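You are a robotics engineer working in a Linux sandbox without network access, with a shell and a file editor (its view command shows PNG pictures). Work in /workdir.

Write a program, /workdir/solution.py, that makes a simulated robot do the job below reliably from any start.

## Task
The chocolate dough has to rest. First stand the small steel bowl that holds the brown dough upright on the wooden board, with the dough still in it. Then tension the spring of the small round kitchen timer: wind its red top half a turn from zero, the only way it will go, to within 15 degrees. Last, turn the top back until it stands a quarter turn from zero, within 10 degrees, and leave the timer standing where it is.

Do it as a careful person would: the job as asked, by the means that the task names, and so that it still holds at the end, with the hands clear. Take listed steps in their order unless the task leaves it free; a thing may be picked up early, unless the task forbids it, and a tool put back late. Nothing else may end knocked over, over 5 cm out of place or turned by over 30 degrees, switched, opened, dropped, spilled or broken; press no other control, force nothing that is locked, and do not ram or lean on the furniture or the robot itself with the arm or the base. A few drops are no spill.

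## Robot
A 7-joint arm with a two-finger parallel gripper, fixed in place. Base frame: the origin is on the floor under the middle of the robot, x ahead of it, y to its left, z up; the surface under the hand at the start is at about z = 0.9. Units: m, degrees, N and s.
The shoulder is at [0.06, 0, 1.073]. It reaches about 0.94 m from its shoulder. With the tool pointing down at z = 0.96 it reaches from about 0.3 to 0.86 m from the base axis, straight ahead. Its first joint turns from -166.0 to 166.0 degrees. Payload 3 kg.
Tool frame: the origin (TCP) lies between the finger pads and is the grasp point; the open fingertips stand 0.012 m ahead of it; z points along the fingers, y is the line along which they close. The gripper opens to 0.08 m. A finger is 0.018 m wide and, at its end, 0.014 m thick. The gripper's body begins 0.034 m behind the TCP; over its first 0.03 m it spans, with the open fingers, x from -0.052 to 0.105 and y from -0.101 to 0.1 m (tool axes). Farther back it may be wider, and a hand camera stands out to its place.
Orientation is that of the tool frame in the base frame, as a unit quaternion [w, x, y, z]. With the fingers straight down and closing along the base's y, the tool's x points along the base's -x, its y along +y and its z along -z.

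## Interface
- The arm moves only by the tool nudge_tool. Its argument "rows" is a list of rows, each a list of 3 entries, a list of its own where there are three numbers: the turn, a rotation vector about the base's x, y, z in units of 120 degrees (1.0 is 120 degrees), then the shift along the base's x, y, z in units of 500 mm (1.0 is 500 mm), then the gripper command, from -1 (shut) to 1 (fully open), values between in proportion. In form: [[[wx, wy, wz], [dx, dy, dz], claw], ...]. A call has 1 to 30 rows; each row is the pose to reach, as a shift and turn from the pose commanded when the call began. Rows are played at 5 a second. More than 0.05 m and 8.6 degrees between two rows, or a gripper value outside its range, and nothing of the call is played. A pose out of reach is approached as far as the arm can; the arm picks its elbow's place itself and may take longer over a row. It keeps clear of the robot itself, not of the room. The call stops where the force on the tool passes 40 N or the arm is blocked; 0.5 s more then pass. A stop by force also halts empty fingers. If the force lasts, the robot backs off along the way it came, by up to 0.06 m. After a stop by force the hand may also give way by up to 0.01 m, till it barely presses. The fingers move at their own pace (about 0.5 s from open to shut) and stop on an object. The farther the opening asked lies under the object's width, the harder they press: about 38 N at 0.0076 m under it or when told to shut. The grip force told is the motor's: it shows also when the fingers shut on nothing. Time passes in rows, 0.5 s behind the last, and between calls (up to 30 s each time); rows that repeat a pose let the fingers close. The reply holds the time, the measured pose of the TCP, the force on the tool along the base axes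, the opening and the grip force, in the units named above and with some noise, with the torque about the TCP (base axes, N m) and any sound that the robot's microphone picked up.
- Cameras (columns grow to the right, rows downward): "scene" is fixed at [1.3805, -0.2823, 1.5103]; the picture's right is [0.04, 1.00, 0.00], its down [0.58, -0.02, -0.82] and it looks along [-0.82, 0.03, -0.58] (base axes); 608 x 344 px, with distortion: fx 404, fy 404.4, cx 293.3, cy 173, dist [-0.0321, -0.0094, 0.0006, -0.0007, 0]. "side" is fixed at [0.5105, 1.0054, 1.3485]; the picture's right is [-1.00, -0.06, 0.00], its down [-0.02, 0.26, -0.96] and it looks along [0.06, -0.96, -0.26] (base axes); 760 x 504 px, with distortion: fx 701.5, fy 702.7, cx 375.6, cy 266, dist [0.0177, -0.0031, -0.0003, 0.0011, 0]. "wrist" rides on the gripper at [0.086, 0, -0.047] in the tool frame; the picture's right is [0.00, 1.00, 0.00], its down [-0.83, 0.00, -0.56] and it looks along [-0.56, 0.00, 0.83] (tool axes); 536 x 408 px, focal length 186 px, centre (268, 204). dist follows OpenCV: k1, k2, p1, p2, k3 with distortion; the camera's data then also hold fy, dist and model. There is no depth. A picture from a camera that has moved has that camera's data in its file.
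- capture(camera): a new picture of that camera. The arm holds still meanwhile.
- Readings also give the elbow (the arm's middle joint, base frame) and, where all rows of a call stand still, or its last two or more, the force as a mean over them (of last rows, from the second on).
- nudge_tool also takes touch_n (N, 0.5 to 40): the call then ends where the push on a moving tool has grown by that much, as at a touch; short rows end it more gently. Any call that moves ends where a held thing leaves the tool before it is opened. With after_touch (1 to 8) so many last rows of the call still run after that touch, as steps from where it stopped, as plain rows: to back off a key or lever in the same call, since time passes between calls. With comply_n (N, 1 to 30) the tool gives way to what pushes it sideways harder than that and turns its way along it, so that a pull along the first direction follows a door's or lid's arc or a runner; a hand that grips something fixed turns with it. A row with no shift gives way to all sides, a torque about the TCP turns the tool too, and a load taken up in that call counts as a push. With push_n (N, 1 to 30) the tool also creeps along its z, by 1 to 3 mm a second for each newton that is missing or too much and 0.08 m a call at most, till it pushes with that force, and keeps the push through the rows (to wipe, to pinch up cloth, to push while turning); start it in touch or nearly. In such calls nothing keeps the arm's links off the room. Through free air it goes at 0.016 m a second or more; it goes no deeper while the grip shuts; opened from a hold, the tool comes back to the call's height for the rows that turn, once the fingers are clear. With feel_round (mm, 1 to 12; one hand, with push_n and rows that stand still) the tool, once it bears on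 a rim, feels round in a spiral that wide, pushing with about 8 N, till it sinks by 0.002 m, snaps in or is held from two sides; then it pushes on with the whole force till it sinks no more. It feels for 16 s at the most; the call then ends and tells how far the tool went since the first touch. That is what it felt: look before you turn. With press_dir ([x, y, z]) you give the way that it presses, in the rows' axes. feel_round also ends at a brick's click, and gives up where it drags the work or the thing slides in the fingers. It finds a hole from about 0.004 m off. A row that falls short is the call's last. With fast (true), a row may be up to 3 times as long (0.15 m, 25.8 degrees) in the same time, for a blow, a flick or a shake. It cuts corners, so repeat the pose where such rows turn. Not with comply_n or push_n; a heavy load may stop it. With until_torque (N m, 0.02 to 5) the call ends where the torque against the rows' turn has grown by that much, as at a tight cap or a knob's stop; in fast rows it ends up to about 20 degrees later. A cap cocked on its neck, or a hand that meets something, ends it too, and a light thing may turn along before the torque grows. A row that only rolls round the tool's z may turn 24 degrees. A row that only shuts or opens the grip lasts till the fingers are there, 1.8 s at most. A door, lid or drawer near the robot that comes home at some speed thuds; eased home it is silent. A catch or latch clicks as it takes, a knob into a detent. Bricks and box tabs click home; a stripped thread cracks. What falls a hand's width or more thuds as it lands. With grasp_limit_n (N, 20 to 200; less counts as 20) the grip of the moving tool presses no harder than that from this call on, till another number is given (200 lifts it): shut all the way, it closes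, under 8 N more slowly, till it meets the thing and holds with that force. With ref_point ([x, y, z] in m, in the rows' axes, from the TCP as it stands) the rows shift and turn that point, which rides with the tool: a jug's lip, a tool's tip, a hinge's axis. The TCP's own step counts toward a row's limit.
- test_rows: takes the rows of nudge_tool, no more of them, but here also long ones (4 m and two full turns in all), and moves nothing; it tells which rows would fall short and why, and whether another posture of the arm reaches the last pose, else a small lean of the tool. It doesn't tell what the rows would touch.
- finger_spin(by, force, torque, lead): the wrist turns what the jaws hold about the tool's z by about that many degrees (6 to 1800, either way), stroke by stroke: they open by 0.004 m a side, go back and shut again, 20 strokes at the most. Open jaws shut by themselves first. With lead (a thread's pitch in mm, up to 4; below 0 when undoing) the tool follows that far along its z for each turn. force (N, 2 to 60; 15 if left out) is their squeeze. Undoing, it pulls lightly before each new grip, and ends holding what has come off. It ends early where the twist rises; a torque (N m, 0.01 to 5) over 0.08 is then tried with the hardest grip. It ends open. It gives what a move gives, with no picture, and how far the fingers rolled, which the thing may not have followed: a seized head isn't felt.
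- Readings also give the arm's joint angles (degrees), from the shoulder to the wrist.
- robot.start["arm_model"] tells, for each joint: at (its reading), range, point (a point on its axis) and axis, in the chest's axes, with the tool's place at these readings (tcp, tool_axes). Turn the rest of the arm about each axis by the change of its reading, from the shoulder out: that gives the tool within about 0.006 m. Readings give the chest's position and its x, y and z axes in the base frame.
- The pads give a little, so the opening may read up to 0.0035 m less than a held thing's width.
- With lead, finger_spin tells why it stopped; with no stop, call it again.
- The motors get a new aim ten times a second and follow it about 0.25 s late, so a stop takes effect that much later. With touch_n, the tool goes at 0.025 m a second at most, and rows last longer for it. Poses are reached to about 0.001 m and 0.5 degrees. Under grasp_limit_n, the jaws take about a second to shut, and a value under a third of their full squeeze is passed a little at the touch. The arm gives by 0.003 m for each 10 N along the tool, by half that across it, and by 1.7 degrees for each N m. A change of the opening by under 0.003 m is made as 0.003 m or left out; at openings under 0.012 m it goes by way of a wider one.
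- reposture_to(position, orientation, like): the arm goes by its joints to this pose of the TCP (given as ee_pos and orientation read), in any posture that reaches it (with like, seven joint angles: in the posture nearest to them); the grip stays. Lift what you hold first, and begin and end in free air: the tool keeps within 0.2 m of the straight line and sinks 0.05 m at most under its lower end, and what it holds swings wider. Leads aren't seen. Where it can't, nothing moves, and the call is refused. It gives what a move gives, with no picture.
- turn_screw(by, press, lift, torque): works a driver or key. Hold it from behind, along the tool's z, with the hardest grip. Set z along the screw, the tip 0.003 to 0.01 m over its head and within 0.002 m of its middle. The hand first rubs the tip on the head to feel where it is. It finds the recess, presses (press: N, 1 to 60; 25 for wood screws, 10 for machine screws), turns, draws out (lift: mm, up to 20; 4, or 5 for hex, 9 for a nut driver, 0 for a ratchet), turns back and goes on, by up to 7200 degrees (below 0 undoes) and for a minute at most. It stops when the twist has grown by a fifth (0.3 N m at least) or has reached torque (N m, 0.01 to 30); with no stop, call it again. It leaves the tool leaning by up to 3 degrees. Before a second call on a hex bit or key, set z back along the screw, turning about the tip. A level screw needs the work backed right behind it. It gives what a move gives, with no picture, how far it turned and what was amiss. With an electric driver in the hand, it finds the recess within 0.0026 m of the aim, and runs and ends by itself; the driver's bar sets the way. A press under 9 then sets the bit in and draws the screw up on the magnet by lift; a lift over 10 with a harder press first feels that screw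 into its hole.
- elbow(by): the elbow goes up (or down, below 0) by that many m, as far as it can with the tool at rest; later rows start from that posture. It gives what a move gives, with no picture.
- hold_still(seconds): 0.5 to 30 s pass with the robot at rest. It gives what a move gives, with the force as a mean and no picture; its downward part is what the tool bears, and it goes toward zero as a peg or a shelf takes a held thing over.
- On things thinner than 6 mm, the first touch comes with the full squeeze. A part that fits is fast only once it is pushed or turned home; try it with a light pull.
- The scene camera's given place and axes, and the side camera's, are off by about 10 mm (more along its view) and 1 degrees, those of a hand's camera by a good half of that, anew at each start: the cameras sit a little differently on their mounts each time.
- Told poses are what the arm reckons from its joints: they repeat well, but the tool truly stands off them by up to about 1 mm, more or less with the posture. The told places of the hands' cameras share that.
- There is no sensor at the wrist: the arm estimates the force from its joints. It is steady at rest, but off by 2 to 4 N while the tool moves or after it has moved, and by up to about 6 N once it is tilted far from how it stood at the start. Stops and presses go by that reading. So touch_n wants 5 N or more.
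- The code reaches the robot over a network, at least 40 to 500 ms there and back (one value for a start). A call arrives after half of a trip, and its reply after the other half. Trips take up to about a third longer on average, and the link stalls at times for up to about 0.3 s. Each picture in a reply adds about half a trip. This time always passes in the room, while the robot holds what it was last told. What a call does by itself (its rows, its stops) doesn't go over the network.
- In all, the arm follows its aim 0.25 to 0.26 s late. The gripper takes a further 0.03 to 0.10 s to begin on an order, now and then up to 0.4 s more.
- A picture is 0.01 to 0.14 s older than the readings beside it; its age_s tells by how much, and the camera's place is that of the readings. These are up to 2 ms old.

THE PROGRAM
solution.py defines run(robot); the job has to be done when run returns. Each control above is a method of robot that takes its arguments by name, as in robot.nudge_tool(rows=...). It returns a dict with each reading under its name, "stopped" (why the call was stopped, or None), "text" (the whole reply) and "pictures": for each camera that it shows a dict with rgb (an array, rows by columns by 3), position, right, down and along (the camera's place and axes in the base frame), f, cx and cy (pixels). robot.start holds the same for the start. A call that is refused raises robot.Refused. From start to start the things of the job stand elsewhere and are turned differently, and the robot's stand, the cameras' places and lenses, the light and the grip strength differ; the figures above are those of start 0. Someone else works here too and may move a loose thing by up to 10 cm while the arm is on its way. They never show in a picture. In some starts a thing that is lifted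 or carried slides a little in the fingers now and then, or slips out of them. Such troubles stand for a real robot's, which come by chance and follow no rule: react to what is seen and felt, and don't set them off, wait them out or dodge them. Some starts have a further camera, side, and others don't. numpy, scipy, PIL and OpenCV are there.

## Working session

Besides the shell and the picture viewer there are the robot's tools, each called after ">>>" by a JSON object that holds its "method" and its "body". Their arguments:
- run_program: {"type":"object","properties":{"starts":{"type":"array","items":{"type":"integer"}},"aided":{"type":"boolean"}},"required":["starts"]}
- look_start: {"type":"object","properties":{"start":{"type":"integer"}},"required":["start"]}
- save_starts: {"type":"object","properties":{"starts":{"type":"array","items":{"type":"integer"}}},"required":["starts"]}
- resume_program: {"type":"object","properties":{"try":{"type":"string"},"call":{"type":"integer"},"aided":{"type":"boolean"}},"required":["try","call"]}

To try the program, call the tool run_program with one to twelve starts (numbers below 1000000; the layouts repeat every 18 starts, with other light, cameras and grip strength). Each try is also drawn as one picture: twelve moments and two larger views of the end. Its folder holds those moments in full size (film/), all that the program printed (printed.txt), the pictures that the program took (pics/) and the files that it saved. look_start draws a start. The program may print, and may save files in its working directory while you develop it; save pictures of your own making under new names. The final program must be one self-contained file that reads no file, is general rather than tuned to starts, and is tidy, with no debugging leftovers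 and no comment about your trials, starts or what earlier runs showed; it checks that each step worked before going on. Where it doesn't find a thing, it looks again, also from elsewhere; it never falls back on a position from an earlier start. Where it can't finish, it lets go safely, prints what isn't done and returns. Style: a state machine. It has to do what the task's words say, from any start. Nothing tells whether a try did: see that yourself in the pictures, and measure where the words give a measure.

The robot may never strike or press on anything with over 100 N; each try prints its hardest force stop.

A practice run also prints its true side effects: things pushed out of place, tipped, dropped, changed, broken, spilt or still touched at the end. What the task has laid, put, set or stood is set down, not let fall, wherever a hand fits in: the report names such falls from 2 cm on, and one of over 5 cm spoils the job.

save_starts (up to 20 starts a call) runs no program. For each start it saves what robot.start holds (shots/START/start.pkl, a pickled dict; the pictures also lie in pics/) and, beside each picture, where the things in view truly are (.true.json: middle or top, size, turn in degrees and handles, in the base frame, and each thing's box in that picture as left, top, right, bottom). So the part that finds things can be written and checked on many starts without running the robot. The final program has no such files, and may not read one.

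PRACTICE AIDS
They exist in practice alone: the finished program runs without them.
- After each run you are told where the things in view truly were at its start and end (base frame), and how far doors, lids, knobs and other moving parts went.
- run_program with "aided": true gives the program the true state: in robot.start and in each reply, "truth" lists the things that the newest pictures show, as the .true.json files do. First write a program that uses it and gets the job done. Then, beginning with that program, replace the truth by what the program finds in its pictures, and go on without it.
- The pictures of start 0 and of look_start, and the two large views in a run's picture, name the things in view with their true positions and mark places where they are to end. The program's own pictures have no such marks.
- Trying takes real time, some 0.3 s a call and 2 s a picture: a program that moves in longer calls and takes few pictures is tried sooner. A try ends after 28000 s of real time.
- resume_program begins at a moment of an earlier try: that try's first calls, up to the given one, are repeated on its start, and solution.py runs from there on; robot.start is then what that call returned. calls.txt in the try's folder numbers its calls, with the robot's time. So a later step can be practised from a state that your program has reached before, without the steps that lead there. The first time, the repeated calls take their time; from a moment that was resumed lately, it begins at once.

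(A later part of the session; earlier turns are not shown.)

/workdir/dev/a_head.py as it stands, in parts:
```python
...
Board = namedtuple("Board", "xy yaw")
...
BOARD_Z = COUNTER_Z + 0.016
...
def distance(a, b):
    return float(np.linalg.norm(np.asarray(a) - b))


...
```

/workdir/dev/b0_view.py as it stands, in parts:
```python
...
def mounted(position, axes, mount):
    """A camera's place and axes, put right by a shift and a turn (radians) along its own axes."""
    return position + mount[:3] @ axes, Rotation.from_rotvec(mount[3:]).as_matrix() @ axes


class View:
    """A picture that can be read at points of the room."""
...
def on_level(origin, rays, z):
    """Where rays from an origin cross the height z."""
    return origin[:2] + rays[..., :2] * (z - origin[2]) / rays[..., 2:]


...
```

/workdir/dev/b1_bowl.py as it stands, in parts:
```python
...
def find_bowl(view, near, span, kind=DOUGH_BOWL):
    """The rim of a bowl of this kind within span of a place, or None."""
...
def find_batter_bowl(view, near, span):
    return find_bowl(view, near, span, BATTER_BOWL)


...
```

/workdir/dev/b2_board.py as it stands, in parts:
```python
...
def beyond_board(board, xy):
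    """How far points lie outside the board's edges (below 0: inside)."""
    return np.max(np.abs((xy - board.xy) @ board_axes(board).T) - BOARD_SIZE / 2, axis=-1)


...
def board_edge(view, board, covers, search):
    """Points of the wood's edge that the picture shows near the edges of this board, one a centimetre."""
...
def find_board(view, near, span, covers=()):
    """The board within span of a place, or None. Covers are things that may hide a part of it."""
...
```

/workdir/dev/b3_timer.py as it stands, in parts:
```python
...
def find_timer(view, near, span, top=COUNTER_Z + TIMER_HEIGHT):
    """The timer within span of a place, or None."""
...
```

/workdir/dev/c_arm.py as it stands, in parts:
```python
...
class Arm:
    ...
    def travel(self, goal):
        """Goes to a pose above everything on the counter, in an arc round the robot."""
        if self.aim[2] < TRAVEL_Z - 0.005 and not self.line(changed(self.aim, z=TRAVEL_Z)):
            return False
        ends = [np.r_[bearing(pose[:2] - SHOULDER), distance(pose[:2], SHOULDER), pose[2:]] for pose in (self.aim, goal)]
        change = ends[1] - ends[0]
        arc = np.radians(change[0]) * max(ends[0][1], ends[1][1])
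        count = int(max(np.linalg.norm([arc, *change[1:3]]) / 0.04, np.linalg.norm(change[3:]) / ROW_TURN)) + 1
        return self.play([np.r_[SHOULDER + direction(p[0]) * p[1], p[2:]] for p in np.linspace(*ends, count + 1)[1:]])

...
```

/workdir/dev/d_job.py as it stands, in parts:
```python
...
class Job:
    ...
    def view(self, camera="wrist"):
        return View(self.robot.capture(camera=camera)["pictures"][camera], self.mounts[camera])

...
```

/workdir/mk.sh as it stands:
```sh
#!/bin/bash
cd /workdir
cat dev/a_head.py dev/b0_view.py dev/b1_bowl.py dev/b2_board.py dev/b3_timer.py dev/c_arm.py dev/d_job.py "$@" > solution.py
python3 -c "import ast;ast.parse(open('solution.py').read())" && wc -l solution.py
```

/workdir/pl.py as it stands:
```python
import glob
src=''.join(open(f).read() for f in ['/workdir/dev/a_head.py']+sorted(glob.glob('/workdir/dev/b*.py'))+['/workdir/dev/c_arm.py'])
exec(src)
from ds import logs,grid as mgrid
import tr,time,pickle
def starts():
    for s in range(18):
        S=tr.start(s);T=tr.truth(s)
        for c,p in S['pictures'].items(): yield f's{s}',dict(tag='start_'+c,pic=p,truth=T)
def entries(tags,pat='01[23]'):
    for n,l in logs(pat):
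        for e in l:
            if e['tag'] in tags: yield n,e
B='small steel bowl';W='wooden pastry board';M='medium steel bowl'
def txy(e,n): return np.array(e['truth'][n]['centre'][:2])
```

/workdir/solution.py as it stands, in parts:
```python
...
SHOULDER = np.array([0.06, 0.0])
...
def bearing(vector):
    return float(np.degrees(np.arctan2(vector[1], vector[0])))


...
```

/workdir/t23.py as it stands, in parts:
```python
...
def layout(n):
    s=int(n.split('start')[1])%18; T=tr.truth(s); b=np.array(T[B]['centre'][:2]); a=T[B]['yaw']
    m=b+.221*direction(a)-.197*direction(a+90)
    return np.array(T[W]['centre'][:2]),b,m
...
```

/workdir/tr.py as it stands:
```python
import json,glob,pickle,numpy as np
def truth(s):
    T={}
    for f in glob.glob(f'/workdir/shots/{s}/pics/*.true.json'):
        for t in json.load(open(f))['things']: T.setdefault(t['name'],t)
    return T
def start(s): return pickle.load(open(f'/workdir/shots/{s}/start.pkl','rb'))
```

```bash
cd /workdir && cat dev/d_job.py
```

```text
# ---------------------------------------------------------------- the job

def refound(thing, finder, view, beyond=0.0, **options):
    """The thing where the view shows it, if that is more than beyond from its known place; else as known."""
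    seen = thing and finder(view, thing.xy, SHOVED, **options)
    return seen if seen and distance(seen.xy, thing.xy) > beyond else thing


def known(*things):
    return [thing for thing in things if thing]


class Job:
    """The state machine. A state does one step, checks it, and gives the next state (None at the end)."""

    def __init__(self, robot):
        self.robot = robot
        self.arm = Arm(robot)
        self.visits = Counter()
        self.mounts = defaultdict(lambda: np.zeros(6))
        self.looks = self.ways_to_look()
        self.next_looks = defaultdict(lambda: cycle(self.looks))
        self.board = self.bowl = self.batter = self.timer = None
        self.facing = self.hold = self.swing = self.zero = None
        self.placed = False
        self.goals = [WOUND, SET]
        self.last_angle = (0.0, 0.0)

    def run(self):
        state = self.seek_board
        while state:
            self.visits[state] += 1
            if self.visits[state] > (40 if state in (self.carry, self.stroke) else 10):
                return
            state = state()

    # Looking.

    def view(self, camera="wrist"):
        return View(self.robot.capture(camera=camera)["pictures"][camera], self.mounts[camera])

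    def ways_to_look(self):
        """Each camera with the hand where it is, then the hand's camera from lookouts over the counter."""
        pictures = self.robot.start["pictures"]
        scene = View(pictures["scene"])
        middle = bearing(on_level(scene.position, scene.axes[2], COUNTER_Z) - SHOULDER)
        headings = np.clip(middle + np.array([0, -35, -70, 35, 70]), *HEADINGS)
        return ([(camera, None) for camera in sorted(pictures)]
                + [("wrist", hand_pose(SHOULDER + 0.5 * direction(heading), LOOKOUT_Z)) for heading in headings])

    def search(self, finder, span):
        """Looks in every way till the finder finds its thing; a new search goes on with the next way."""
        for camera, lookout in islice(self.next_looks[finder], len(self.looks)):
            if lookout is not None:
                self.arm.travel(lookout)
            thing = finder(self.view(camera), SHOULDER, span)
            if thing:
                return thing
        return None

    # States: finding the things.

    def seek_board(self):
        self.arm.unhook()
        self.board = self.search(find_board, REACH[1])
        return self.calibrate if self.board else self.seek_board

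    def calibrate(self):
        """Views the board from three sides to learn how the cameras sit."""
        sightings = []
        for z, roll in ((TRAVEL_Z + 0.02, 90.0), (TRAVEL_Z + 0.02, -90.0), (LOOKOUT_Z, 0.0)):
            self.arm.travel(hand_pose(within_reach(self.board.xy, 0.6), z, roll))
            view = self.view()
            board = find_board(view, self.board.xy, SHOVED)
            if board:
                self.board = board
                sightings.append((view, board))
        if not sightings:
            return self.seek_board
        fit = fit_mount(*zip(*sightings))
        if fit:
            self.mounts["wrist"], self.board = fit
        elif self.visits[self.calibrate] < 3:
            return self.calibrate
        scene = self.view("scene")
        shift = self.board.xy - refound(self.board, find_board, scene).xy
        self.mounts["scene"][:3] += scene.axes @ at_height(shift, 0.0)
        return self.seek_obstacles

    def seek_obstacles(self):
        """Finds what stands in the bowl's way."""
        view = self.view()
        self.batter = find_batter_bowl(view, SHOULDER, 1.0) or self.search(find_batter_bowl, 1.0)
        self.timer = find_timer(view, SHOULDER, REACH[1]) or self.search(find_timer, REACH[1])
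        return self.seek_bowl

    def seek_bowl(self):
        self.placed = False
        self.bowl = self.search(find_bowl, 1.0)
        return self.view_bowl if self.bowl else self.seek_bowl

    # States: the bowl.

    def view_bowl(self):
        """Looks down on the bowl and judges whether it stands upright on the board, with its dough."""
        xy = within_reach(self.bowl.xy, 0.68)
        self.arm.travel(hand_pose(xy, COUNTER_Z + np.interp(distance(xy, SHOULDER), (0.55, 0.68), (0.38, 0.3))))
        view = self.view()
        self.bowl = find_bowl(view, self.bowl.xy, SHOVED + 0.05)
        if not self.bowl:
            return self.seek_bowl
        self.batter = refound(self.batter, find_batter_bowl, view)
        if beyond_board(self.board, self.bowl.xy) < 0.1:
            covers = known(self.bowl, self.batter)
            self.board = (find_board(view, self.bowl.xy, 0.3, covers)
                          or find_board(self.view("scene"), self.bowl.xy, 0.3, covers) or self.board)
        self.placed = beyond_board(self.board, self.bowl.xy) < -BOWL_FOOT - 0.005 and np.hypot(*self.bowl.slope) < 0.1
        if self.placed:
            return self.view_timer if self.goals else None
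        self.goals = self.goals or [SET]
        return self.approach

    def approach(self):
        """Brings the fingers over the bowl's wall and makes sure that the bowl is still there."""
        facing = choose_facing(self.bowl.xy, self.bowl.top, known(self.batter, self.timer))
        self.arm.claw = HALF_OPEN
        if not self.arm.line(withdrawn(grasp_pose(self.bowl, facing), 0.08)):
            return self.view_bowl
        bowl = find_bowl(self.view(), self.bowl.xy, SHOVED)
        if not bowl:
            return self.view_bowl
        moved, self.bowl = distance(bowl.xy, self.bowl.xy), bowl
        self.facing = facing
        return self.approach if moved > 0.012 else self.grasp

    def grasp(self):
        if not self.arm.line(grasp_pose(self.bowl, self.facing), step=0.012, touch_n=10):
            return self.let_go
        self.arm.grip(SHUT)
        self.hold = Hold(self.facing, WALL_DEPTH, 0.0, self.arm.opening)
        return self.lift if self.holding() else self.let_go

    def holding(self):
        """Tells whether the bowl's wall is between the fingers, and notes how far the bowl sags."""
        pried = max(0.0, self.arm.opening - self.hold.opening)
        self.hold = self.hold._replace(sag=np.degrees(pried / PAD_LEVER))
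        return WALL_OPENINGS[0] < self.arm.opening < WALL_OPENINGS[1]

    def level_pose(self, rim_z):
        return wall_pose(self.bowl.xy, rim_z, *self.hold[:3])

    def lift(self):
        """Lifts the bowl just clear of the board's height and tips the hand till the bowl hangs level."""
        for _ in range(6):
            sag = self.hold.sag
            self.arm.line(self.level_pose(CARRY_RIM_Z), step=0.005, turn=3)
            if not self.holding():
                return self.let_go
            if abs(self.hold.sag - sag) < 1.5:
                break
        return self.carry

    def carry(self):
        """Checks the hold and the way ahead, and carries the bowl one leg of the way."""
        self.hold = self.hold._replace(depth=held_depth(self.view(), self.arm.pose, self.hold))
        scene = self.view("scene")
        self.timer = refound(self.timer, find_timer, scene, beyond=0.03)
        self.batter = refound(self.batter, find_batter_bowl, scene, beyond=0.03)
        covers = known(self.bowl._replace(top=CARRY_RIM_Z), self.batter)
        self.board = refound(self.board, find_board, scene, beyond=0.025, covers=covers)
        obstacles = known(self.batter, self.timer)
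        spot = choose_spot(self.board, obstacles)
        if distance(self.bowl.xy, spot) < 0.015:
            return self.set_down
        facings = self.hold.facing, choose_facing(spot, PLACED_RIM_Z, obstacles)
        leg = first_leg(carry_path(self.bowl.xy, spot, facings, obstacles))
        poses = [wall_pose(station[:2], *station[2:], self.hold.depth, self.hold.sag) for station in leg]
        self.arm.play(steps_between(self.arm.aim, poses[0], 0.008, 3) + poses[1:])
        facing = self.arm.aim[3] - 270.0
        self.bowl = self.bowl._replace(xy=self.arm.aim[:2] + WALL_RADIUS * direction(facing))
        self.hold = self.hold._replace(facing=facing)
        return self.carry if self.holding() else self.let_go

    def lower_bowl(self, rim_z):
        """Lets the bowl down, straightening the hand as the surface takes the weight; tells if it met one."""
        poses = [self.level_pose(rim_z + 0.006),
                 wall_pose(self.bowl.xy, rim_z, self.hold.facing, self.hold.depth),
                 wall_pose(self.bowl.xy, rim_z - 0.03, self.hold.facing, self.hold.depth)]
        return not (self.arm.line(poses[0], step=0.005, turn=3, touch_n=10) and self.arm.play(
            steps_between(poses[0], poses[1], 0.002, 2) + steps_between(poses[1], poses[2], 0.002, 2), touch_n=10))

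    def set_down(self):
        self.lower_bowl(PLACED_RIM_Z)
        early = self.arm.pose[2] + self.hold.depth > PLACED_RIM_Z + 0.012
        return self.lift if self.holding() and early else self.let_go

    def let_go(self):
        if self.arm.opening > WALL_OPENINGS[0]:
            self.arm.grip(HALF_OPEN)
        self.hold = None
        self.arm.line(withdrawn(np.r_[self.arm.aim[:4], WALL_SLOPE, 0.0], 0.08), step=0.015)
        self.arm.settle()
        return self.view_bowl

    # States: the timer.

    def angle(self):
        """How far the top stands from zero now, reckoned on from the last reading or stroke."""
        angle, time = self.last_angle
        return max(0.0, angle - RUN_DOWN * (self.arm.time - time))

    def seek_timer(self):
        self.timer = self.search(find_timer, REACH[1])
        return self.view_timer if self.timer else self.seek_timer

    def view_timer(self):
        """Looks down on the timer and its neighbours, and plans how the hand can turn among them."""
        if not self.timer:
            return self.seek_timer
        xy = self.timer.xy
        yaw = bearing(xy - (self.batter or self.bowl).xy)
        self.arm.travel(hand_pose(xy, TRAVEL_Z, roll_for(xy, yaw)))
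        view = self.view()
        floor = BOARD_Z if beyond_board(self.board, xy) < 0 else COUNTER_Z
        self.timer = find_timer(view, xy, SHOVED, floor + TIMER_HEIGHT)
        if not self.timer or distance(self.timer.xy, xy) > 0.03:
            return self.view_timer
        self.batter = refound(self.batter, find_batter_bowl, view)
        self.swing = choose_swing(self.timer, known(self.batter, self.bowl))
        return self.read_dial if self.swing else self.view_bowl

    def go_over_timer(self, roll, lean, claw):
        """Takes the hand, with the fingers as they are, above the bowls' rims, and sets the fingers there."""
        z = self.timer.top + 0.075
        return (self.arm.line(changed(self.arm.aim, z=z)) and self.arm.line(hand_pose(self.timer.xy, z, roll, lean))
                and self.arm.grip(claw))

    def read_dial(self):
        """Views the timer's side from all round. The first reading is zero; later ones are compared with it."""
        rolls = np.linspace(*ROLLS, 5)
        if roll_for(self.timer.xy, self.arm.aim[3]) > rolls.mean():
            rolls = rolls[::-1]
        poses = [hand_pose(self.timer.xy, self.timer.top + FINGERTIP + 0.011, roll) for roll in rolls]
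        if not (self.go_over_timer(rolls[0], 0.0, SHUT) and self.arm.line(poses[0], step=0.015, touch_n=10)):
            return self.view_timer
        began, views = self.arm.time, [self.view()]
        for pose in poses[1:]:
            self.arm.line(pose)
            views.append(self.view())
        dial = unroll_dial(views, self.timer)
        if not dial:
            return self.view_timer
        self.timer = self.timer._replace(xy=dial.xy)
        self.zero = self.zero or dial
        angle = dial_angle(self.zero, dial, self.angle())
        if angle is not None:
            self.last_angle = angle, (began + self.arm.time) / 2
        goal, tolerance = self.goals[0]
        if abs(self.angle() - goal) <= tolerance:
            self.goals.pop(0)
        return self.lower_hand if self.goals else self.view_bowl

    def next_stroke(self):
        """The roll at which the next stroke begins, and how far it turns."""
        _, first, last = self.swing
        left = self.goals[0][0] + 1.5 - self.angle()
        turn = left / (abs(left) // (last - first) + 1)
        return (first + last - turn) / 2, turn

    def dial_pose(self, roll):
        return hand_pose(self.timer.xy, self.timer.top - DIAL_DEPTH, roll, self.swing[0])

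    def lower_hand(self):
        """Lowers the open fingers round the red top."""
        roll, _ = self.next_stroke()
        there = self.go_over_timer(roll, self.swing[0], OPEN) and find_timer(
            self.view(), self.timer.xy, 0.012, self.timer.top)
        return self.stroke if there and self.arm.line(self.dial_pose(roll), step=0.01, touch_n=10) else self.view_timer

    def stroke(self):
        """Grips the top, presses the timer on the counter so that its base stays put, turns, and lets go."""
        roll, turn = self.next_stroke()
        start = self.dial_pose(roll)
        if not (self.arm.line(start) and find_timer(self.view(), self.timer.xy, 0.012, self.timer.top)):
            return self.view_timer
        unloaded = self.arm.rest()
        self.arm.grip(SHUT)
        ready = DIAL_OPENINGS[0] < self.arm.opening < DIAL_OPENINGS[1] and any(
            self.arm.line(changed(start, dz=-depth), step=0.004, pressing=True)
            and self.arm.rest() - unloaded > PRESS_FORCE for depth in PRESS_DEPTHS)
        if ready:
            yaw = self.arm.pose[3]
            ready = self.arm.line(changed(self.arm.aim, turn=turn), turn=6, pressing=True)
            self.last_angle = self.angle() + yaw - self.arm.pose[3], self.arm.time
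        self.arm.line(changed(self.arm.aim, z=start[2]), step=0.004)
        self.arm.grip(OPEN)
        if not ready:
            return self.view_timer
        return self.stroke if abs(self.goals[0][0] - self.angle()) > 5 else self.read_dial

    # The end.

    def withdraw(self):
        """Sets down or lets go of whatever is in the hand, and takes the hand clear."""
        if self.hold:
            self.lower_bowl(PLACED_RIM_Z)
            self.let_go()
        elif self.arm.claw == SHUT and self.arm.opening > WALL_OPENINGS[0]:
            self.arm.grip(OPEN)
        if self.arm.aim[2] < TRAVEL_Z:
            self.arm.line(changed(self.arm.aim, z=TRAVEL_Z))

    def undone(self):
        steps = {"the dough bowl does not stand on the board": not self.placed,
                 "the timer is not wound half a turn": WOUND in self.goals,
                 "the timer is not turned back to a quarter turn": SET in self.goals}
        return [words for words, open_step in steps.items() if open_step]


def run(robot):
    job = Job(robot)
    for part in (job.run, job.withdraw):
        try:
            part()
        except robot.Refused as refusal:
            print("The robot refused a call:", refusal)
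    if job.undone():
        print("Not done:", "; ".join(job.undone()))
    else:
        print(f"Done: the bowl stands on the board and the timer at {job.angle():.0f} degrees.")
```

```bash
cd /workdir && cat t28.py; echo ------; cat t23.py; echo ------; cat aug.py; echo -----; cat ds.py; ls runs; for d in runs/02*; do echo $d; ls $d | head -15 | tr '\n' ' '; echo; done
```

```text
from t23 import *
ims=[];labs=[]
for f in ['027_start5','027_start246','023_start10','022_start109']:
    l=pickle.load(open(f'runs/{f}/log.pkl','rb')); w,b,m=layout(f)
    print(f,(l[-1]['mount'][:3]*1000).round(1),np.degrees(l[-1]['mount'][3:]).round(1))
    for e in [[e for e in l if e['tag']==t][k] for t,k in (('seek_obstacles',0),('view_bowl',0),('view_timer',-1))]:
        v=View(e['pic'],e['mount']); sc,xy=match_ring(v,BATTER_BOWL,m,.15); r,sh=fit_rim(v,BATTER_BOWL,xy)
        print('  ',e['tag'],round(float(sc),2),round(sh,2),((xy-m)*1000).round(),((r.xy-m)*1000).round(),round(r.top,4))
        im=cv2.resize(np.array(e['pic']['rgb']),None,fx=2,fy=2,interpolation=cv2.INTER_CUBIC)
        for c,col in ((m,(255,0,255)),(r.xy,(0,255,0))):
            for p in v.pixels(at_height(c+direction(np.arange(0,360,8.))*(.119-.004),1.002)): cv2.circle(im,tuple(int(round(2*c+.5)) for c in p),1,col,-1)
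        p=(2*v.pixels(np.r_[m,1.])).astype(int); x=np.clip(p[0]-200,0,1072-400); y=np.clip(p[1]-150,0,816-300)
        ims.append(im[y:y+300,x:x+400]); labs.append(f+e['tag'])
mgrid(ims,'/tmp/a.png',3,labs,1)
------
from pl import *
import tr
from collections import defaultdict
def stats(view,near,span,covers):
    score,board=match_board(view,near,span,covers)
    pts=grid(board.xy,.22,.01); ins=beyond_board(board,pts)<0
    rgb,seen=view.colours(at_height(pts,BOARD_Z),covers); vis=(seen&ins).sum()/ins.sum()
    for search in (0.03, 0.01):
        edge = board_edge(view, board, covers, search)[:, :2]
        if len(edge)<5: return board,score,vis,0,0,0
        fit = least_squares(lambda fit: beyond_board(Board(fit[:2], fit[2]), edge), np.r_[board.xy, board.yaw], loss="cauchy", f_scale=search / 5, x_scale=(1, 1, 300)).x
        board = Board(fit[:2], fit[2])
    m=np.abs(beyond_board(board,edge))
    side=np.argmax(np.abs((edge - board.xy) @ board_axes(board).T) - BOARD_SIZE / 2,axis=1)
    good=m<.004
    return board,score,vis,len(edge),good.sum(),min((good&(side==0)).sum(),(good&(side==1)).sum())
MED={}
def layout(n):
    s=int(n.split('start')[1])%18; T=tr.truth(s); b=np.array(T[B]['centre'][:2]); a=T[B]['yaw']
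    m=b+.221*direction(a)-.197*direction(a+90)
    return np.array(T[W]['centre'][:2]),b,m
if __name__=='__main__':
  R=defaultdict(list)
  for n,l in logs('02[0-2]'):
    w,b,m=layout(n); batter=Round(m,1.004,.119); nv=0
    for e in l:
        if e['tag'] not in ('carry_scene','view_bowl','calibrate'): continue
        v=View(e['pic'],e['mount']); cov=[batter]; tag=e['tag']
        if e['hold']: cov+=[Round(e['pose'][:2]+WALL_RADIUS*direction(e['hold'][0]),CARRY_RIM_Z,BOWL_RADIUS)]
        elif tag=='view_bowl':
            nv+=1
            if nv!=2: continue
            cov+=[find_bowl(v,e['pose'][:2],.3)]
        else: cov=[]
        for name,c in (('',cov),('_nobatter',cov[1:])):
            if name and tag=='calibrate': continue
            r=stats(v,w,.25,c); R[tag+name].append((n,distance(r[0].xy,w),)+r[1:])
  pickle.dump(dict(R),open('/tmp/bstats.pkl','wb'))
  for k,v in R.items():
    a=np.array([x[1:] for x in v]); good=a[:,0]<.025
    a=np.c_[a,a[:,1]/a[:,2]]
    print(k,len(a),'good',good.sum(),' cols err score vis n inl minside norm')
    print(np.percentile(a[good],[0,5,25,50,100],axis=0).round(3))
    print('bad',a[~good].round(2))
------
from t23 import *
import sys
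from multiprocessing import Pool
def augment(pic,g,cast,blur,rng):
    a=np.asarray(pic['rgb'],np.float32)*g*cast
    if blur: a=cv2.GaussianBlur(a,(0,0),blur)+rng.normal(0,3,a.shape)
    p=dict(pic); p['rgb']=np.clip(a,0,255).astype(np.uint8); return p
def job(arg):
    f,mode=arg
    n=f.split('/')[-2]; l=pickle.load(open(f,'rb'))
    rng=np.random.default_rng(hash(n)%1000 if 0 else int(n.split('start')[1]))
    w,b,m=layout(n); T=tr.truth(int(n.split('start')[1])%18); t=txy({'truth':T},'dial')
    cal=[e for e in l if e['tag']=='calibrate']
    lvl=np.median(np.asarray(cal[-1]['pic']['rgb']))/255
    lvl=np.mean([np.asarray(e['pic']['rgb']).mean() for e in cal])/255
    g={'bright':.66/lvl,'dark':.24/lvl,'plain':1}[mode]
    cast=1+(rng.uniform(-.07,.07,3) if mode!='plain' else 0); blur=.8 if mode!='plain' and rng.random()<.5 else 0
    V=lambda e:View(augment(e['pic'],g,cast,blur,rng),e['mount'])
    R=defaultdict(list); err=lambda r,x: r and round(1000*distance(r.xy,x))
    sights=[]
    for e in cal[-3:]:
        v=V(e); r=find_board(v,w,.15); R['cal'].append(err(r,w))
        if r: sights.append((v,r))
    fit=sights and fit_mount(*zip(*sights)); R['fit'].append(fit and round(1000*distance(fit[0][:3],l[-1]['mount'][:3])) if fit else None)
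    nv=0; dials=[]
    for e in l:
        tag=e['tag']
        if tag not in('view_bowl','approach','view_timer','lower_hand','stroke','read_dial','seek_obstacles','carry'): continue
        v=V(e)
        if tag=='view_bowl':
            nv+=1; ref=b if nv==1 else find_bowl(View(e['pic'],e['mount']),e['pose'][:2],.3).xy
            r=find_bowl(v,ref,.2); R['bowl%d'%min(nv,2)].append(err(r,ref))
            if nv==2 and r: R['board2'].append(err(find_board(v,r.xy,.3,[r,Round(m,1.004,.119)]),w)); R['slope'].append(round(100*np.hypot(*r.slope)))
        if tag=='approach': R['pre'].append(err(find_bowl(v,b,.15),b))
        if tag=='carry': R['depth'].append(round(1000*abs(held_depth(v,e['pose'],Hold(*e['hold']))-held_depth(View(e['pic'],e['mount']),e['pose'],Hold(*e['hold'])))))
        if tag=='view_timer': R['vT'].append(err(find_timer(v,t,.15),t)); R['batter'].append(err(find_batter_bowl(v,m,.15),m))
        if tag in('lower_hand','stroke'): R[tag].append(err(find_timer(v,t,.012),t))
        if tag=='read_dial': dials.append((v,View(e['pic'],e['mount'])))
    if len(dials)>=15:
        ds=[[unroll_dial([x[j] for x in dials[5*k:5*k+5]],Round(t,.962,.031)) for k in range(3)] for j in range(2)]
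        for k,a in ((1,180),(2,90)):
            r=ds[0][0] and ds[0][k] and dial_angle(ds[0][0],ds[0][k],a); R['dial'].append(r and abs(r-dial_angle(ds[1][0],ds[1][k],a)))
    return n,dict(R)
if __name__=='__main__':
  files=sorted(glob.glob('/workdir/runs/02[02]_start*/log.pkl')+glob.glob('/workdir/runs/021_start10[135678]/log.pkl'))
  for mode in sys.argv[1:]:
    with Pool(2) as p: res=p.map(job,[(f,mode) for f in files])
    print('==',mode)
    for k in ['cal','fit','bowl1','pre','depth','bowl2','slope','board2','vT','batter','lower_hand','stroke','dial']:
        v=[(n,x) for n,R in res for x in R.get(k,[])]; ok=[x for n,x in v if x is not None]
        print(k,'n',len(v),'miss',len(v)-len(ok),'med',np.median(ok),'max',sorted(ok)[-3:],sorted({n[9:] for n,x in v if x is None}))
-----
import glob,pickle,numpy as np,cv2
def logs(pat='01[23]'):
    for f in sorted(glob.glob(f'/workdir/runs/{pat}_start*/log.pkl')):
        yield f.split('/')[-2],pickle.load(open(f,'rb'))
def grid(ims,out,cols,labels=None,scale=1.0):
    ims=[cv2.resize(np.ascontiguousarray(i),None,fx=scale,fy=scale,interpolation=cv2.INTER_AREA if scale<1 else cv2.INTER_CUBIC) for i in ims]
    ims=[np.dstack([i]*3) if i.ndim==2 else i for i in ims]
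    h=max(i.shape[0] for i in ims);w=max(i.shape[1] for i in ims)
    M=np.zeros((h*((len(ims)+cols-1)//cols),w*cols,3),np.uint8)
    for k,i in enumerate(ims):
        i=np.clip(i,0,255).astype(np.uint8).copy()
        if labels: cv2.putText(i,str(labels[k]),(2,11),cv2.FONT_HERSHEY_SIMPLEX,.4,(0,255,0),1)
        M[k//cols*h:k//cols*h+i.shape[0],k%cols*w:k%cols*w+i.shape[1]]=i
    cv2.imwrite(out,M[...,::-1])
002_start2
003_start2
004_start0
005_start0
006_start0
007_start0
008_start0
009_start1
009_start3
010_start18
010_start19
010_start20
010_start21
010_start22
010_start23
010_start24
010_start25
010_start26
010_start27
010_start28
010_start29
011_start20
012_start20
012_start36
012_start37
012_start39
012_start40
012_start41
012_start42
012_start43
012_start44
013_start45
013_start46
013_start47
013_start48
013_start49
013_start50
013_start51
013_start52
013_start53
014_start46
014_start52
015_start46
015_start52
016_start46
016_start52
017_start46
017_start52
018_start46
018_start52
019_start10
019_start17
019_start46
019_start52
020_start0
020_start10
020_start3
021_start101
021_start102
021_start103
021_start104
021_start105
021_start106
021_start107
021_start108
022_start102
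022_start104
022_start109
022_start110
022_start111
022_start112
022_start113
022_start114
022_start115
022_start116
022_start117
022_start118
023_start0
023_start10
023_start112
023_start13
023_start5
023_start7
027_start13
027_start200
027_start207
027_start246
027_start247
027_start5
runs/020_start0
calls.txt film film.png log.pkl pics printed.txt solution.py 
runs/020_start10
calls.txt film film.png log.pkl pics printed.txt solution.py 
runs/020_start3
calls.txt film film.png log.pkl pics printed.txt solution.py 
runs/021_start101
calls.txt film film.png log.pkl pics printed.txt solution.py 
runs/021_start102
calls.txt film film.png log.pkl pics printed.txt solution.py 
runs/021_start103
calls.txt film film.png log.pkl pics printed.txt solution.py 
runs/021_start104
calls.txt film film.png log.pkl pics printed.txt solution.py 
runs/021_start105
calls.txt film film.png log.pkl pics printed.txt solution.py 
runs/021_start106
calls.txt film film.png log.pkl pics printed.txt solution.py 
runs/021_start107
calls.txt film film.png log.pkl pics printed.txt solution.py 
runs/021_start108
calls.txt film film.png log.pkl pics printed.txt solution.py 
runs/022_start102
calls.txt film film.png log.pkl pics printed.txt solution.py 
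runs/022_start104
calls.txt film film.png log.pkl pics printed.txt solution.py 
runs/022_start109
calls.txt film film.png log.pkl pics printed.txt solution.py 
runs/022_start110
calls.txt film film.png log.pkl pics printed.txt solution.py 
runs/022_start111
calls.txt film film.png log.pkl pics printed.txt solution.py 
runs/022_start112
calls.txt film film.png log.pkl pics printed.txt solution.py 
runs/022_start113
calls.txt film film.png log.pkl pics printed.txt solution.py 
runs/022_start114
calls.txt film film.png log.pkl pics printed.txt solution.py 
runs/022_start115
calls.txt film film.png log.pkl pics printed.txt solution.py 
runs/022_start116
calls.txt film film.png log.pkl pics printed.txt solution.py 
runs/022_start117
calls.txt film film.png log.pkl pics printed.txt solution.py 
runs/022_start118
calls.txt film film.png log.pkl pics printed.txt solution.py 
runs/023_start0
calls.txt film film.png log.pkl pics printed.txt solution.py 
runs/023_start10
calls.txt film film.png log.pkl pics printed.txt solution.py 
runs/023_start112
calls.txt film film.png log.pkl pics printed.txt solution.py 
runs/023_start13
calls.txt film film.png log.pkl pics printed.txt solution.py 
runs/023_start5
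calls.txt film film.png log.pkl pics printed.txt solution.py 
runs/023_start7
calls.txt film film.png log.pkl pics printed.txt solution.py 
runs/027_start13
calls.txt film film.png log.pkl pics printed.txt solution.py 
runs/027_start200
calls.txt film film.png log.pkl pics printed.txt solution.py 
runs/027_start207
calls.txt film film.png log.pkl pics printed.txt solution.py 
runs/027_start246
calls.txt film film.png log.pkl pics printed.txt solution.py 
runs/027_start247
calls.txt film film.png log.pkl pics printed.txt solution.py 
runs/027_start5
calls.txt film film.png log.pkl pics printed.txt solution.py 
```

```bash
cd /workdir && cat pl.py tr.py && cat > t29.py <<'EOF'
from t23 import *
from multiprocessing import Pool
def fm(views, boards, wt, wr, rep):
    sights = [(board_edge(view, board, (), 0.012) - view.position) @ view.axes.T for view, board in zip(views, boards)]
    def misses(fit):
        cameras = [mounted(view.position, view.axes, fit[:6]) for view in views]
        return [beyond_board(Board(fit[6:8], fit[8]), on_level(position, rays @ axes, BOARD_Z))
                for rays, (position, axes) in zip(sights, cameras)]
    fit = np.r_[np.zeros(6), boards[-1].xy, boards[-1].yaw]
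    for tolerance in (0.01, 0.001):
        fit = least_squares(lambda fit: np.concatenate([*misses(fit), np.tile(np.r_[wt * fit[:3], wr * fit[3:6]],rep)]), fit,
                            loss="cauchy", f_scale=tolerance, x_scale=np.r_[np.ones(8), 300]).x
    return fit,[np.mean(np.abs(miss) < 0.002) for miss in misses(fit)]
OPT=[(.1,.05,1),(.05,.03,10),(.03,.03,30),(.02,.02,100)]
def job(f):
    n=f.split('/')[-2]; l=pickle.load(open(f,'rb'))
    w,b,m=layout(n); T=tr.truth(int(n.split('start')[1])%18); t=txy({'truth':T},'dial')
    cal=[e for e in l if e['tag']=='calibrate' and not e['mount'].any()][-3:]
    s=[(View(e['pic']),find_board(View(e['pic']),w,.15)) for e in cal]; s=[x for x in s if x[1]]
    out=[]
    err=lambda r,x: 1000*distance(r.xy,x) if r else np.nan
    for o in OPT:
        fit,ag=fm(*zip(*s),*o); M=fit[:6]
        g=lambda tag,k:View([e for e in l if e['tag']==tag][k]['pic'],M)
        out.append([1000*np.linalg.norm(M[:3]),np.degrees(np.linalg.norm(M[3:])),min(ag),1000*distance(fit[6:8],w),
          err(find_batter_bowl(g('seek_obstacles',0),m,.1),m),err(find_batter_bowl(g('view_bowl',0),m,.1),m),err(find_batter_bowl(g('view_timer',0),m,.1),m),
          err(find_bowl(g('view_bowl',0),b,.1),b),err(find_bowl(g('approach',0),b,.1),b),err(find_timer(g('view_timer',0),t,.1),t),err(find_timer(g('stroke',0),t,.1),t)])
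    return n,out
if __name__=='__main__':
    files=sorted(glob.glob('/workdir/runs/02[02]_start*/log.pkl')+glob.glob('/workdir/runs/021_start10[135678]/log.pkl')+glob.glob('/workdir/runs/027_start*/log.pkl'))
    with Pool(2) as p: res=p.map(job,files)
    A=np.array([r[1] for r in res]); np.set_printoptions(linewidth=200,suppress=True,precision=1)
    print('cols: |t| |r| agree board batterO batterB batterT bowl pre timer stroke')
    for i,o in enumerate(OPT):
        print(o); print(' med',np.nanmedian(A[:,i],0)); print(' p90',np.nanpercentile(A[:,i],90,0)); print(' max',np.nanmax(A[:,i],0),'min agree',A[:,i,2].min().round(2),'nan',np.isnan(A[:,i]).sum(0))
EOF
./mk.sh && time python3 t29.py
```

```text
import glob
src=''.join(open(f).read() for f in ['/workdir/dev/a_head.py']+sorted(glob.glob('/workdir/dev/b*.py'))+['/workdir/dev/c_arm.py'])
exec(src)
from ds import logs,grid as mgrid
import tr,time,pickle
def starts():
    for s in range(18):
        S=tr.start(s);T=tr.truth(s)
        for c,p in S['pictures'].items(): yield f's{s}',dict(tag='start_'+c,pic=p,truth=T)
def entries(tags,pat='01[23]'):
    for n,l in logs(pat):
        for e in l:
            if e['tag'] in tags: yield n,e
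B='small steel bowl';W='wooden pastry board';M='medium steel bowl'
def txy(e,n): return np.array(e['truth'][n]['centre'][:2])
import json,glob,pickle,numpy as np
def truth(s):
    T={}
    for f in glob.glob(f'/workdir/shots/{s}/pics/*.true.json'):
        for t in json.load(open(f))['things']: T.setdefault(t['name'],t)
    return T
def start(s): return pickle.load(open(f'/workdir/shots/{s}/start.pkl','rb'))
935 solution.py
cols: |t| |r| agree board batterO batterB batterT bowl pre timer stroke
(0.1, 0.05, 1)
 med [8.2 1.  1.  0.7 9.5 5.3 7.5 3.5 2.  1.9 1.8]
 p90 [14.6  3.9  1.   1.5 25.9 16.8 16.3 10.3  6.2  3.6  3.7]
 max [17.9 12.6  1.   2.  77.6 50.5 62.5 31.  19.2  4.1  4.8] min agree 0.75 nan [0 0 0 0 1 0 0 0 0 0 0]
(0.05, 0.03, 10)
 med [8.2 0.5 1.  0.6 5.3 3.5 4.9 2.4 1.4 1.7 1.8]
 p90 [12.2  0.8  1.   1.4  7.   5.1  7.5  3.5  2.3  2.8  3. ]
 max [17.8  1.2  1.   1.7  8.3  7.1  8.2  3.9  3.8  3.6  4. ] min agree 0.75 nan [0 0 0 0 1 0 0 0 0 0 0]
(0.03, 0.03, 30)
 med [8.1 0.5 1.  0.6 4.4 3.2 4.  2.3 1.3 1.6 1.8]
 p90 [12.1  0.7  1.   1.4  5.8  4.3  7.1  3.3  2.3  2.9  3. ]
 max [17.8  0.9  1.   1.8  6.7  6.4  9.1  3.8  3.   3.5  3.8] min agree 0.76 nan [0 0 0 0 1 0 0 0 0 0 0]
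(0.02, 0.02, 100)
 med [8.  0.4 1.  0.7 4.2 3.1 3.8 2.3 1.4 1.6 1.7]
 p90 [12.   0.7  1.   1.4  5.8  4.3  6.9  3.2  2.4  2.8  2.8]
 max [17.7  0.8  1.   1.8  7.2  5.6 13.3  3.7  2.9  3.5  3.9] min agree 0.74 nan [0 0 0 0 0 0 0 0 0 0 0]
real	0m40.303s
user	1m8.050s
sys	0m3.664s
```

```bash
cd /workdir && python3 - <<'EOF'
p='dev/b2_board.py'; s=open(p).read()
old='''    fit = np.r_[np.zeros(6), boards[-1].xy, boards[-1].yaw]
    for tolerance in (0.01, 0.001):
        fit = least_squares(lambda fit: np.concatenate([*misses(fit), 0.1 * fit[:3], 0.05 * fit[3:6]]), fit,
                            loss="cauchy", f_scale=tolerance, x_scale=np.r_[np.ones(8), 300]).x
'''
new='''    def residuals(fit):
        """The views can't tell a turn about the vertical: many small pulls keep the mount near its told place."""
        return np.concatenate([*misses(fit), np.tile(0.03 * fit[:6], 30)])

    fit = np.r_[np.zeros(6), boards[-1].xy, boards[-1].yaw]
    for tolerance in (0.01, 0.001):
        fit = least_squares(residuals, fit, loss="cauchy", f_scale=tolerance, x_scale=np.r_[np.ones(8), 300]).x
'''
assert old in s
open(p,'w').write(s.replace(old,new))
EOF
./mk.sh && awk 'length>120{print FILENAME": "FNR": "length}' solution.py; python3 -m pyflakes solution.py 2>&1 | head; python3 - <<'EOF'
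import ast,re
s=open('/workdir/solution.py').read(); t=ast.parse(s)
names=set()
for n in t.body:
    if isinstance(n,(ast.FunctionDef,ast.ClassDef)): 
        names.add(n.name)
        if isinstance(n,ast.ClassDef): names|={m.name for m in n.body if isinstance(m,ast.FunctionDef)}
    if isinstance(n,ast.Assign):
        for x in ast.walk(n.targets[0]):
            if isinstance(x,ast.Name): names.add(x.id)
    if isinstance(n,(ast.Import,ast.ImportFrom)):
        names|={a.asname or a.name for a in n.names}
print([n for n in names if len(re.findall(r'\b'+n+r'\b',s))<2])
EOF
```

```text
938 solution.py
solution.py: 576: 121
python3.13: No module named pyflakes
[]
```

```bash
cd /workdir && python3 - <<'EOF'
p='dev/c_arm.py'; s=open(p).read()
old='''        ends = [np.r_[bearing(pose[:2] - SHOULDER), distance(pose[:2], SHOULDER), pose[2:]] for pose in (self.aim, goal)]
'''
new='''        ends = [np.r_[bearing(p[:2] - SHOULDER), distance(p[:2], SHOULDER), p[2:]] for p in (self.aim, goal)]
'''
assert old in s
open(p,'w').write(s.replace(old,new))
EOF
./mk.sh && awk 'length>120{print FILENAME": "FNR": "length}' solution.py; cp solution.py old/final_a.py
```

```text
938 solution.py
```

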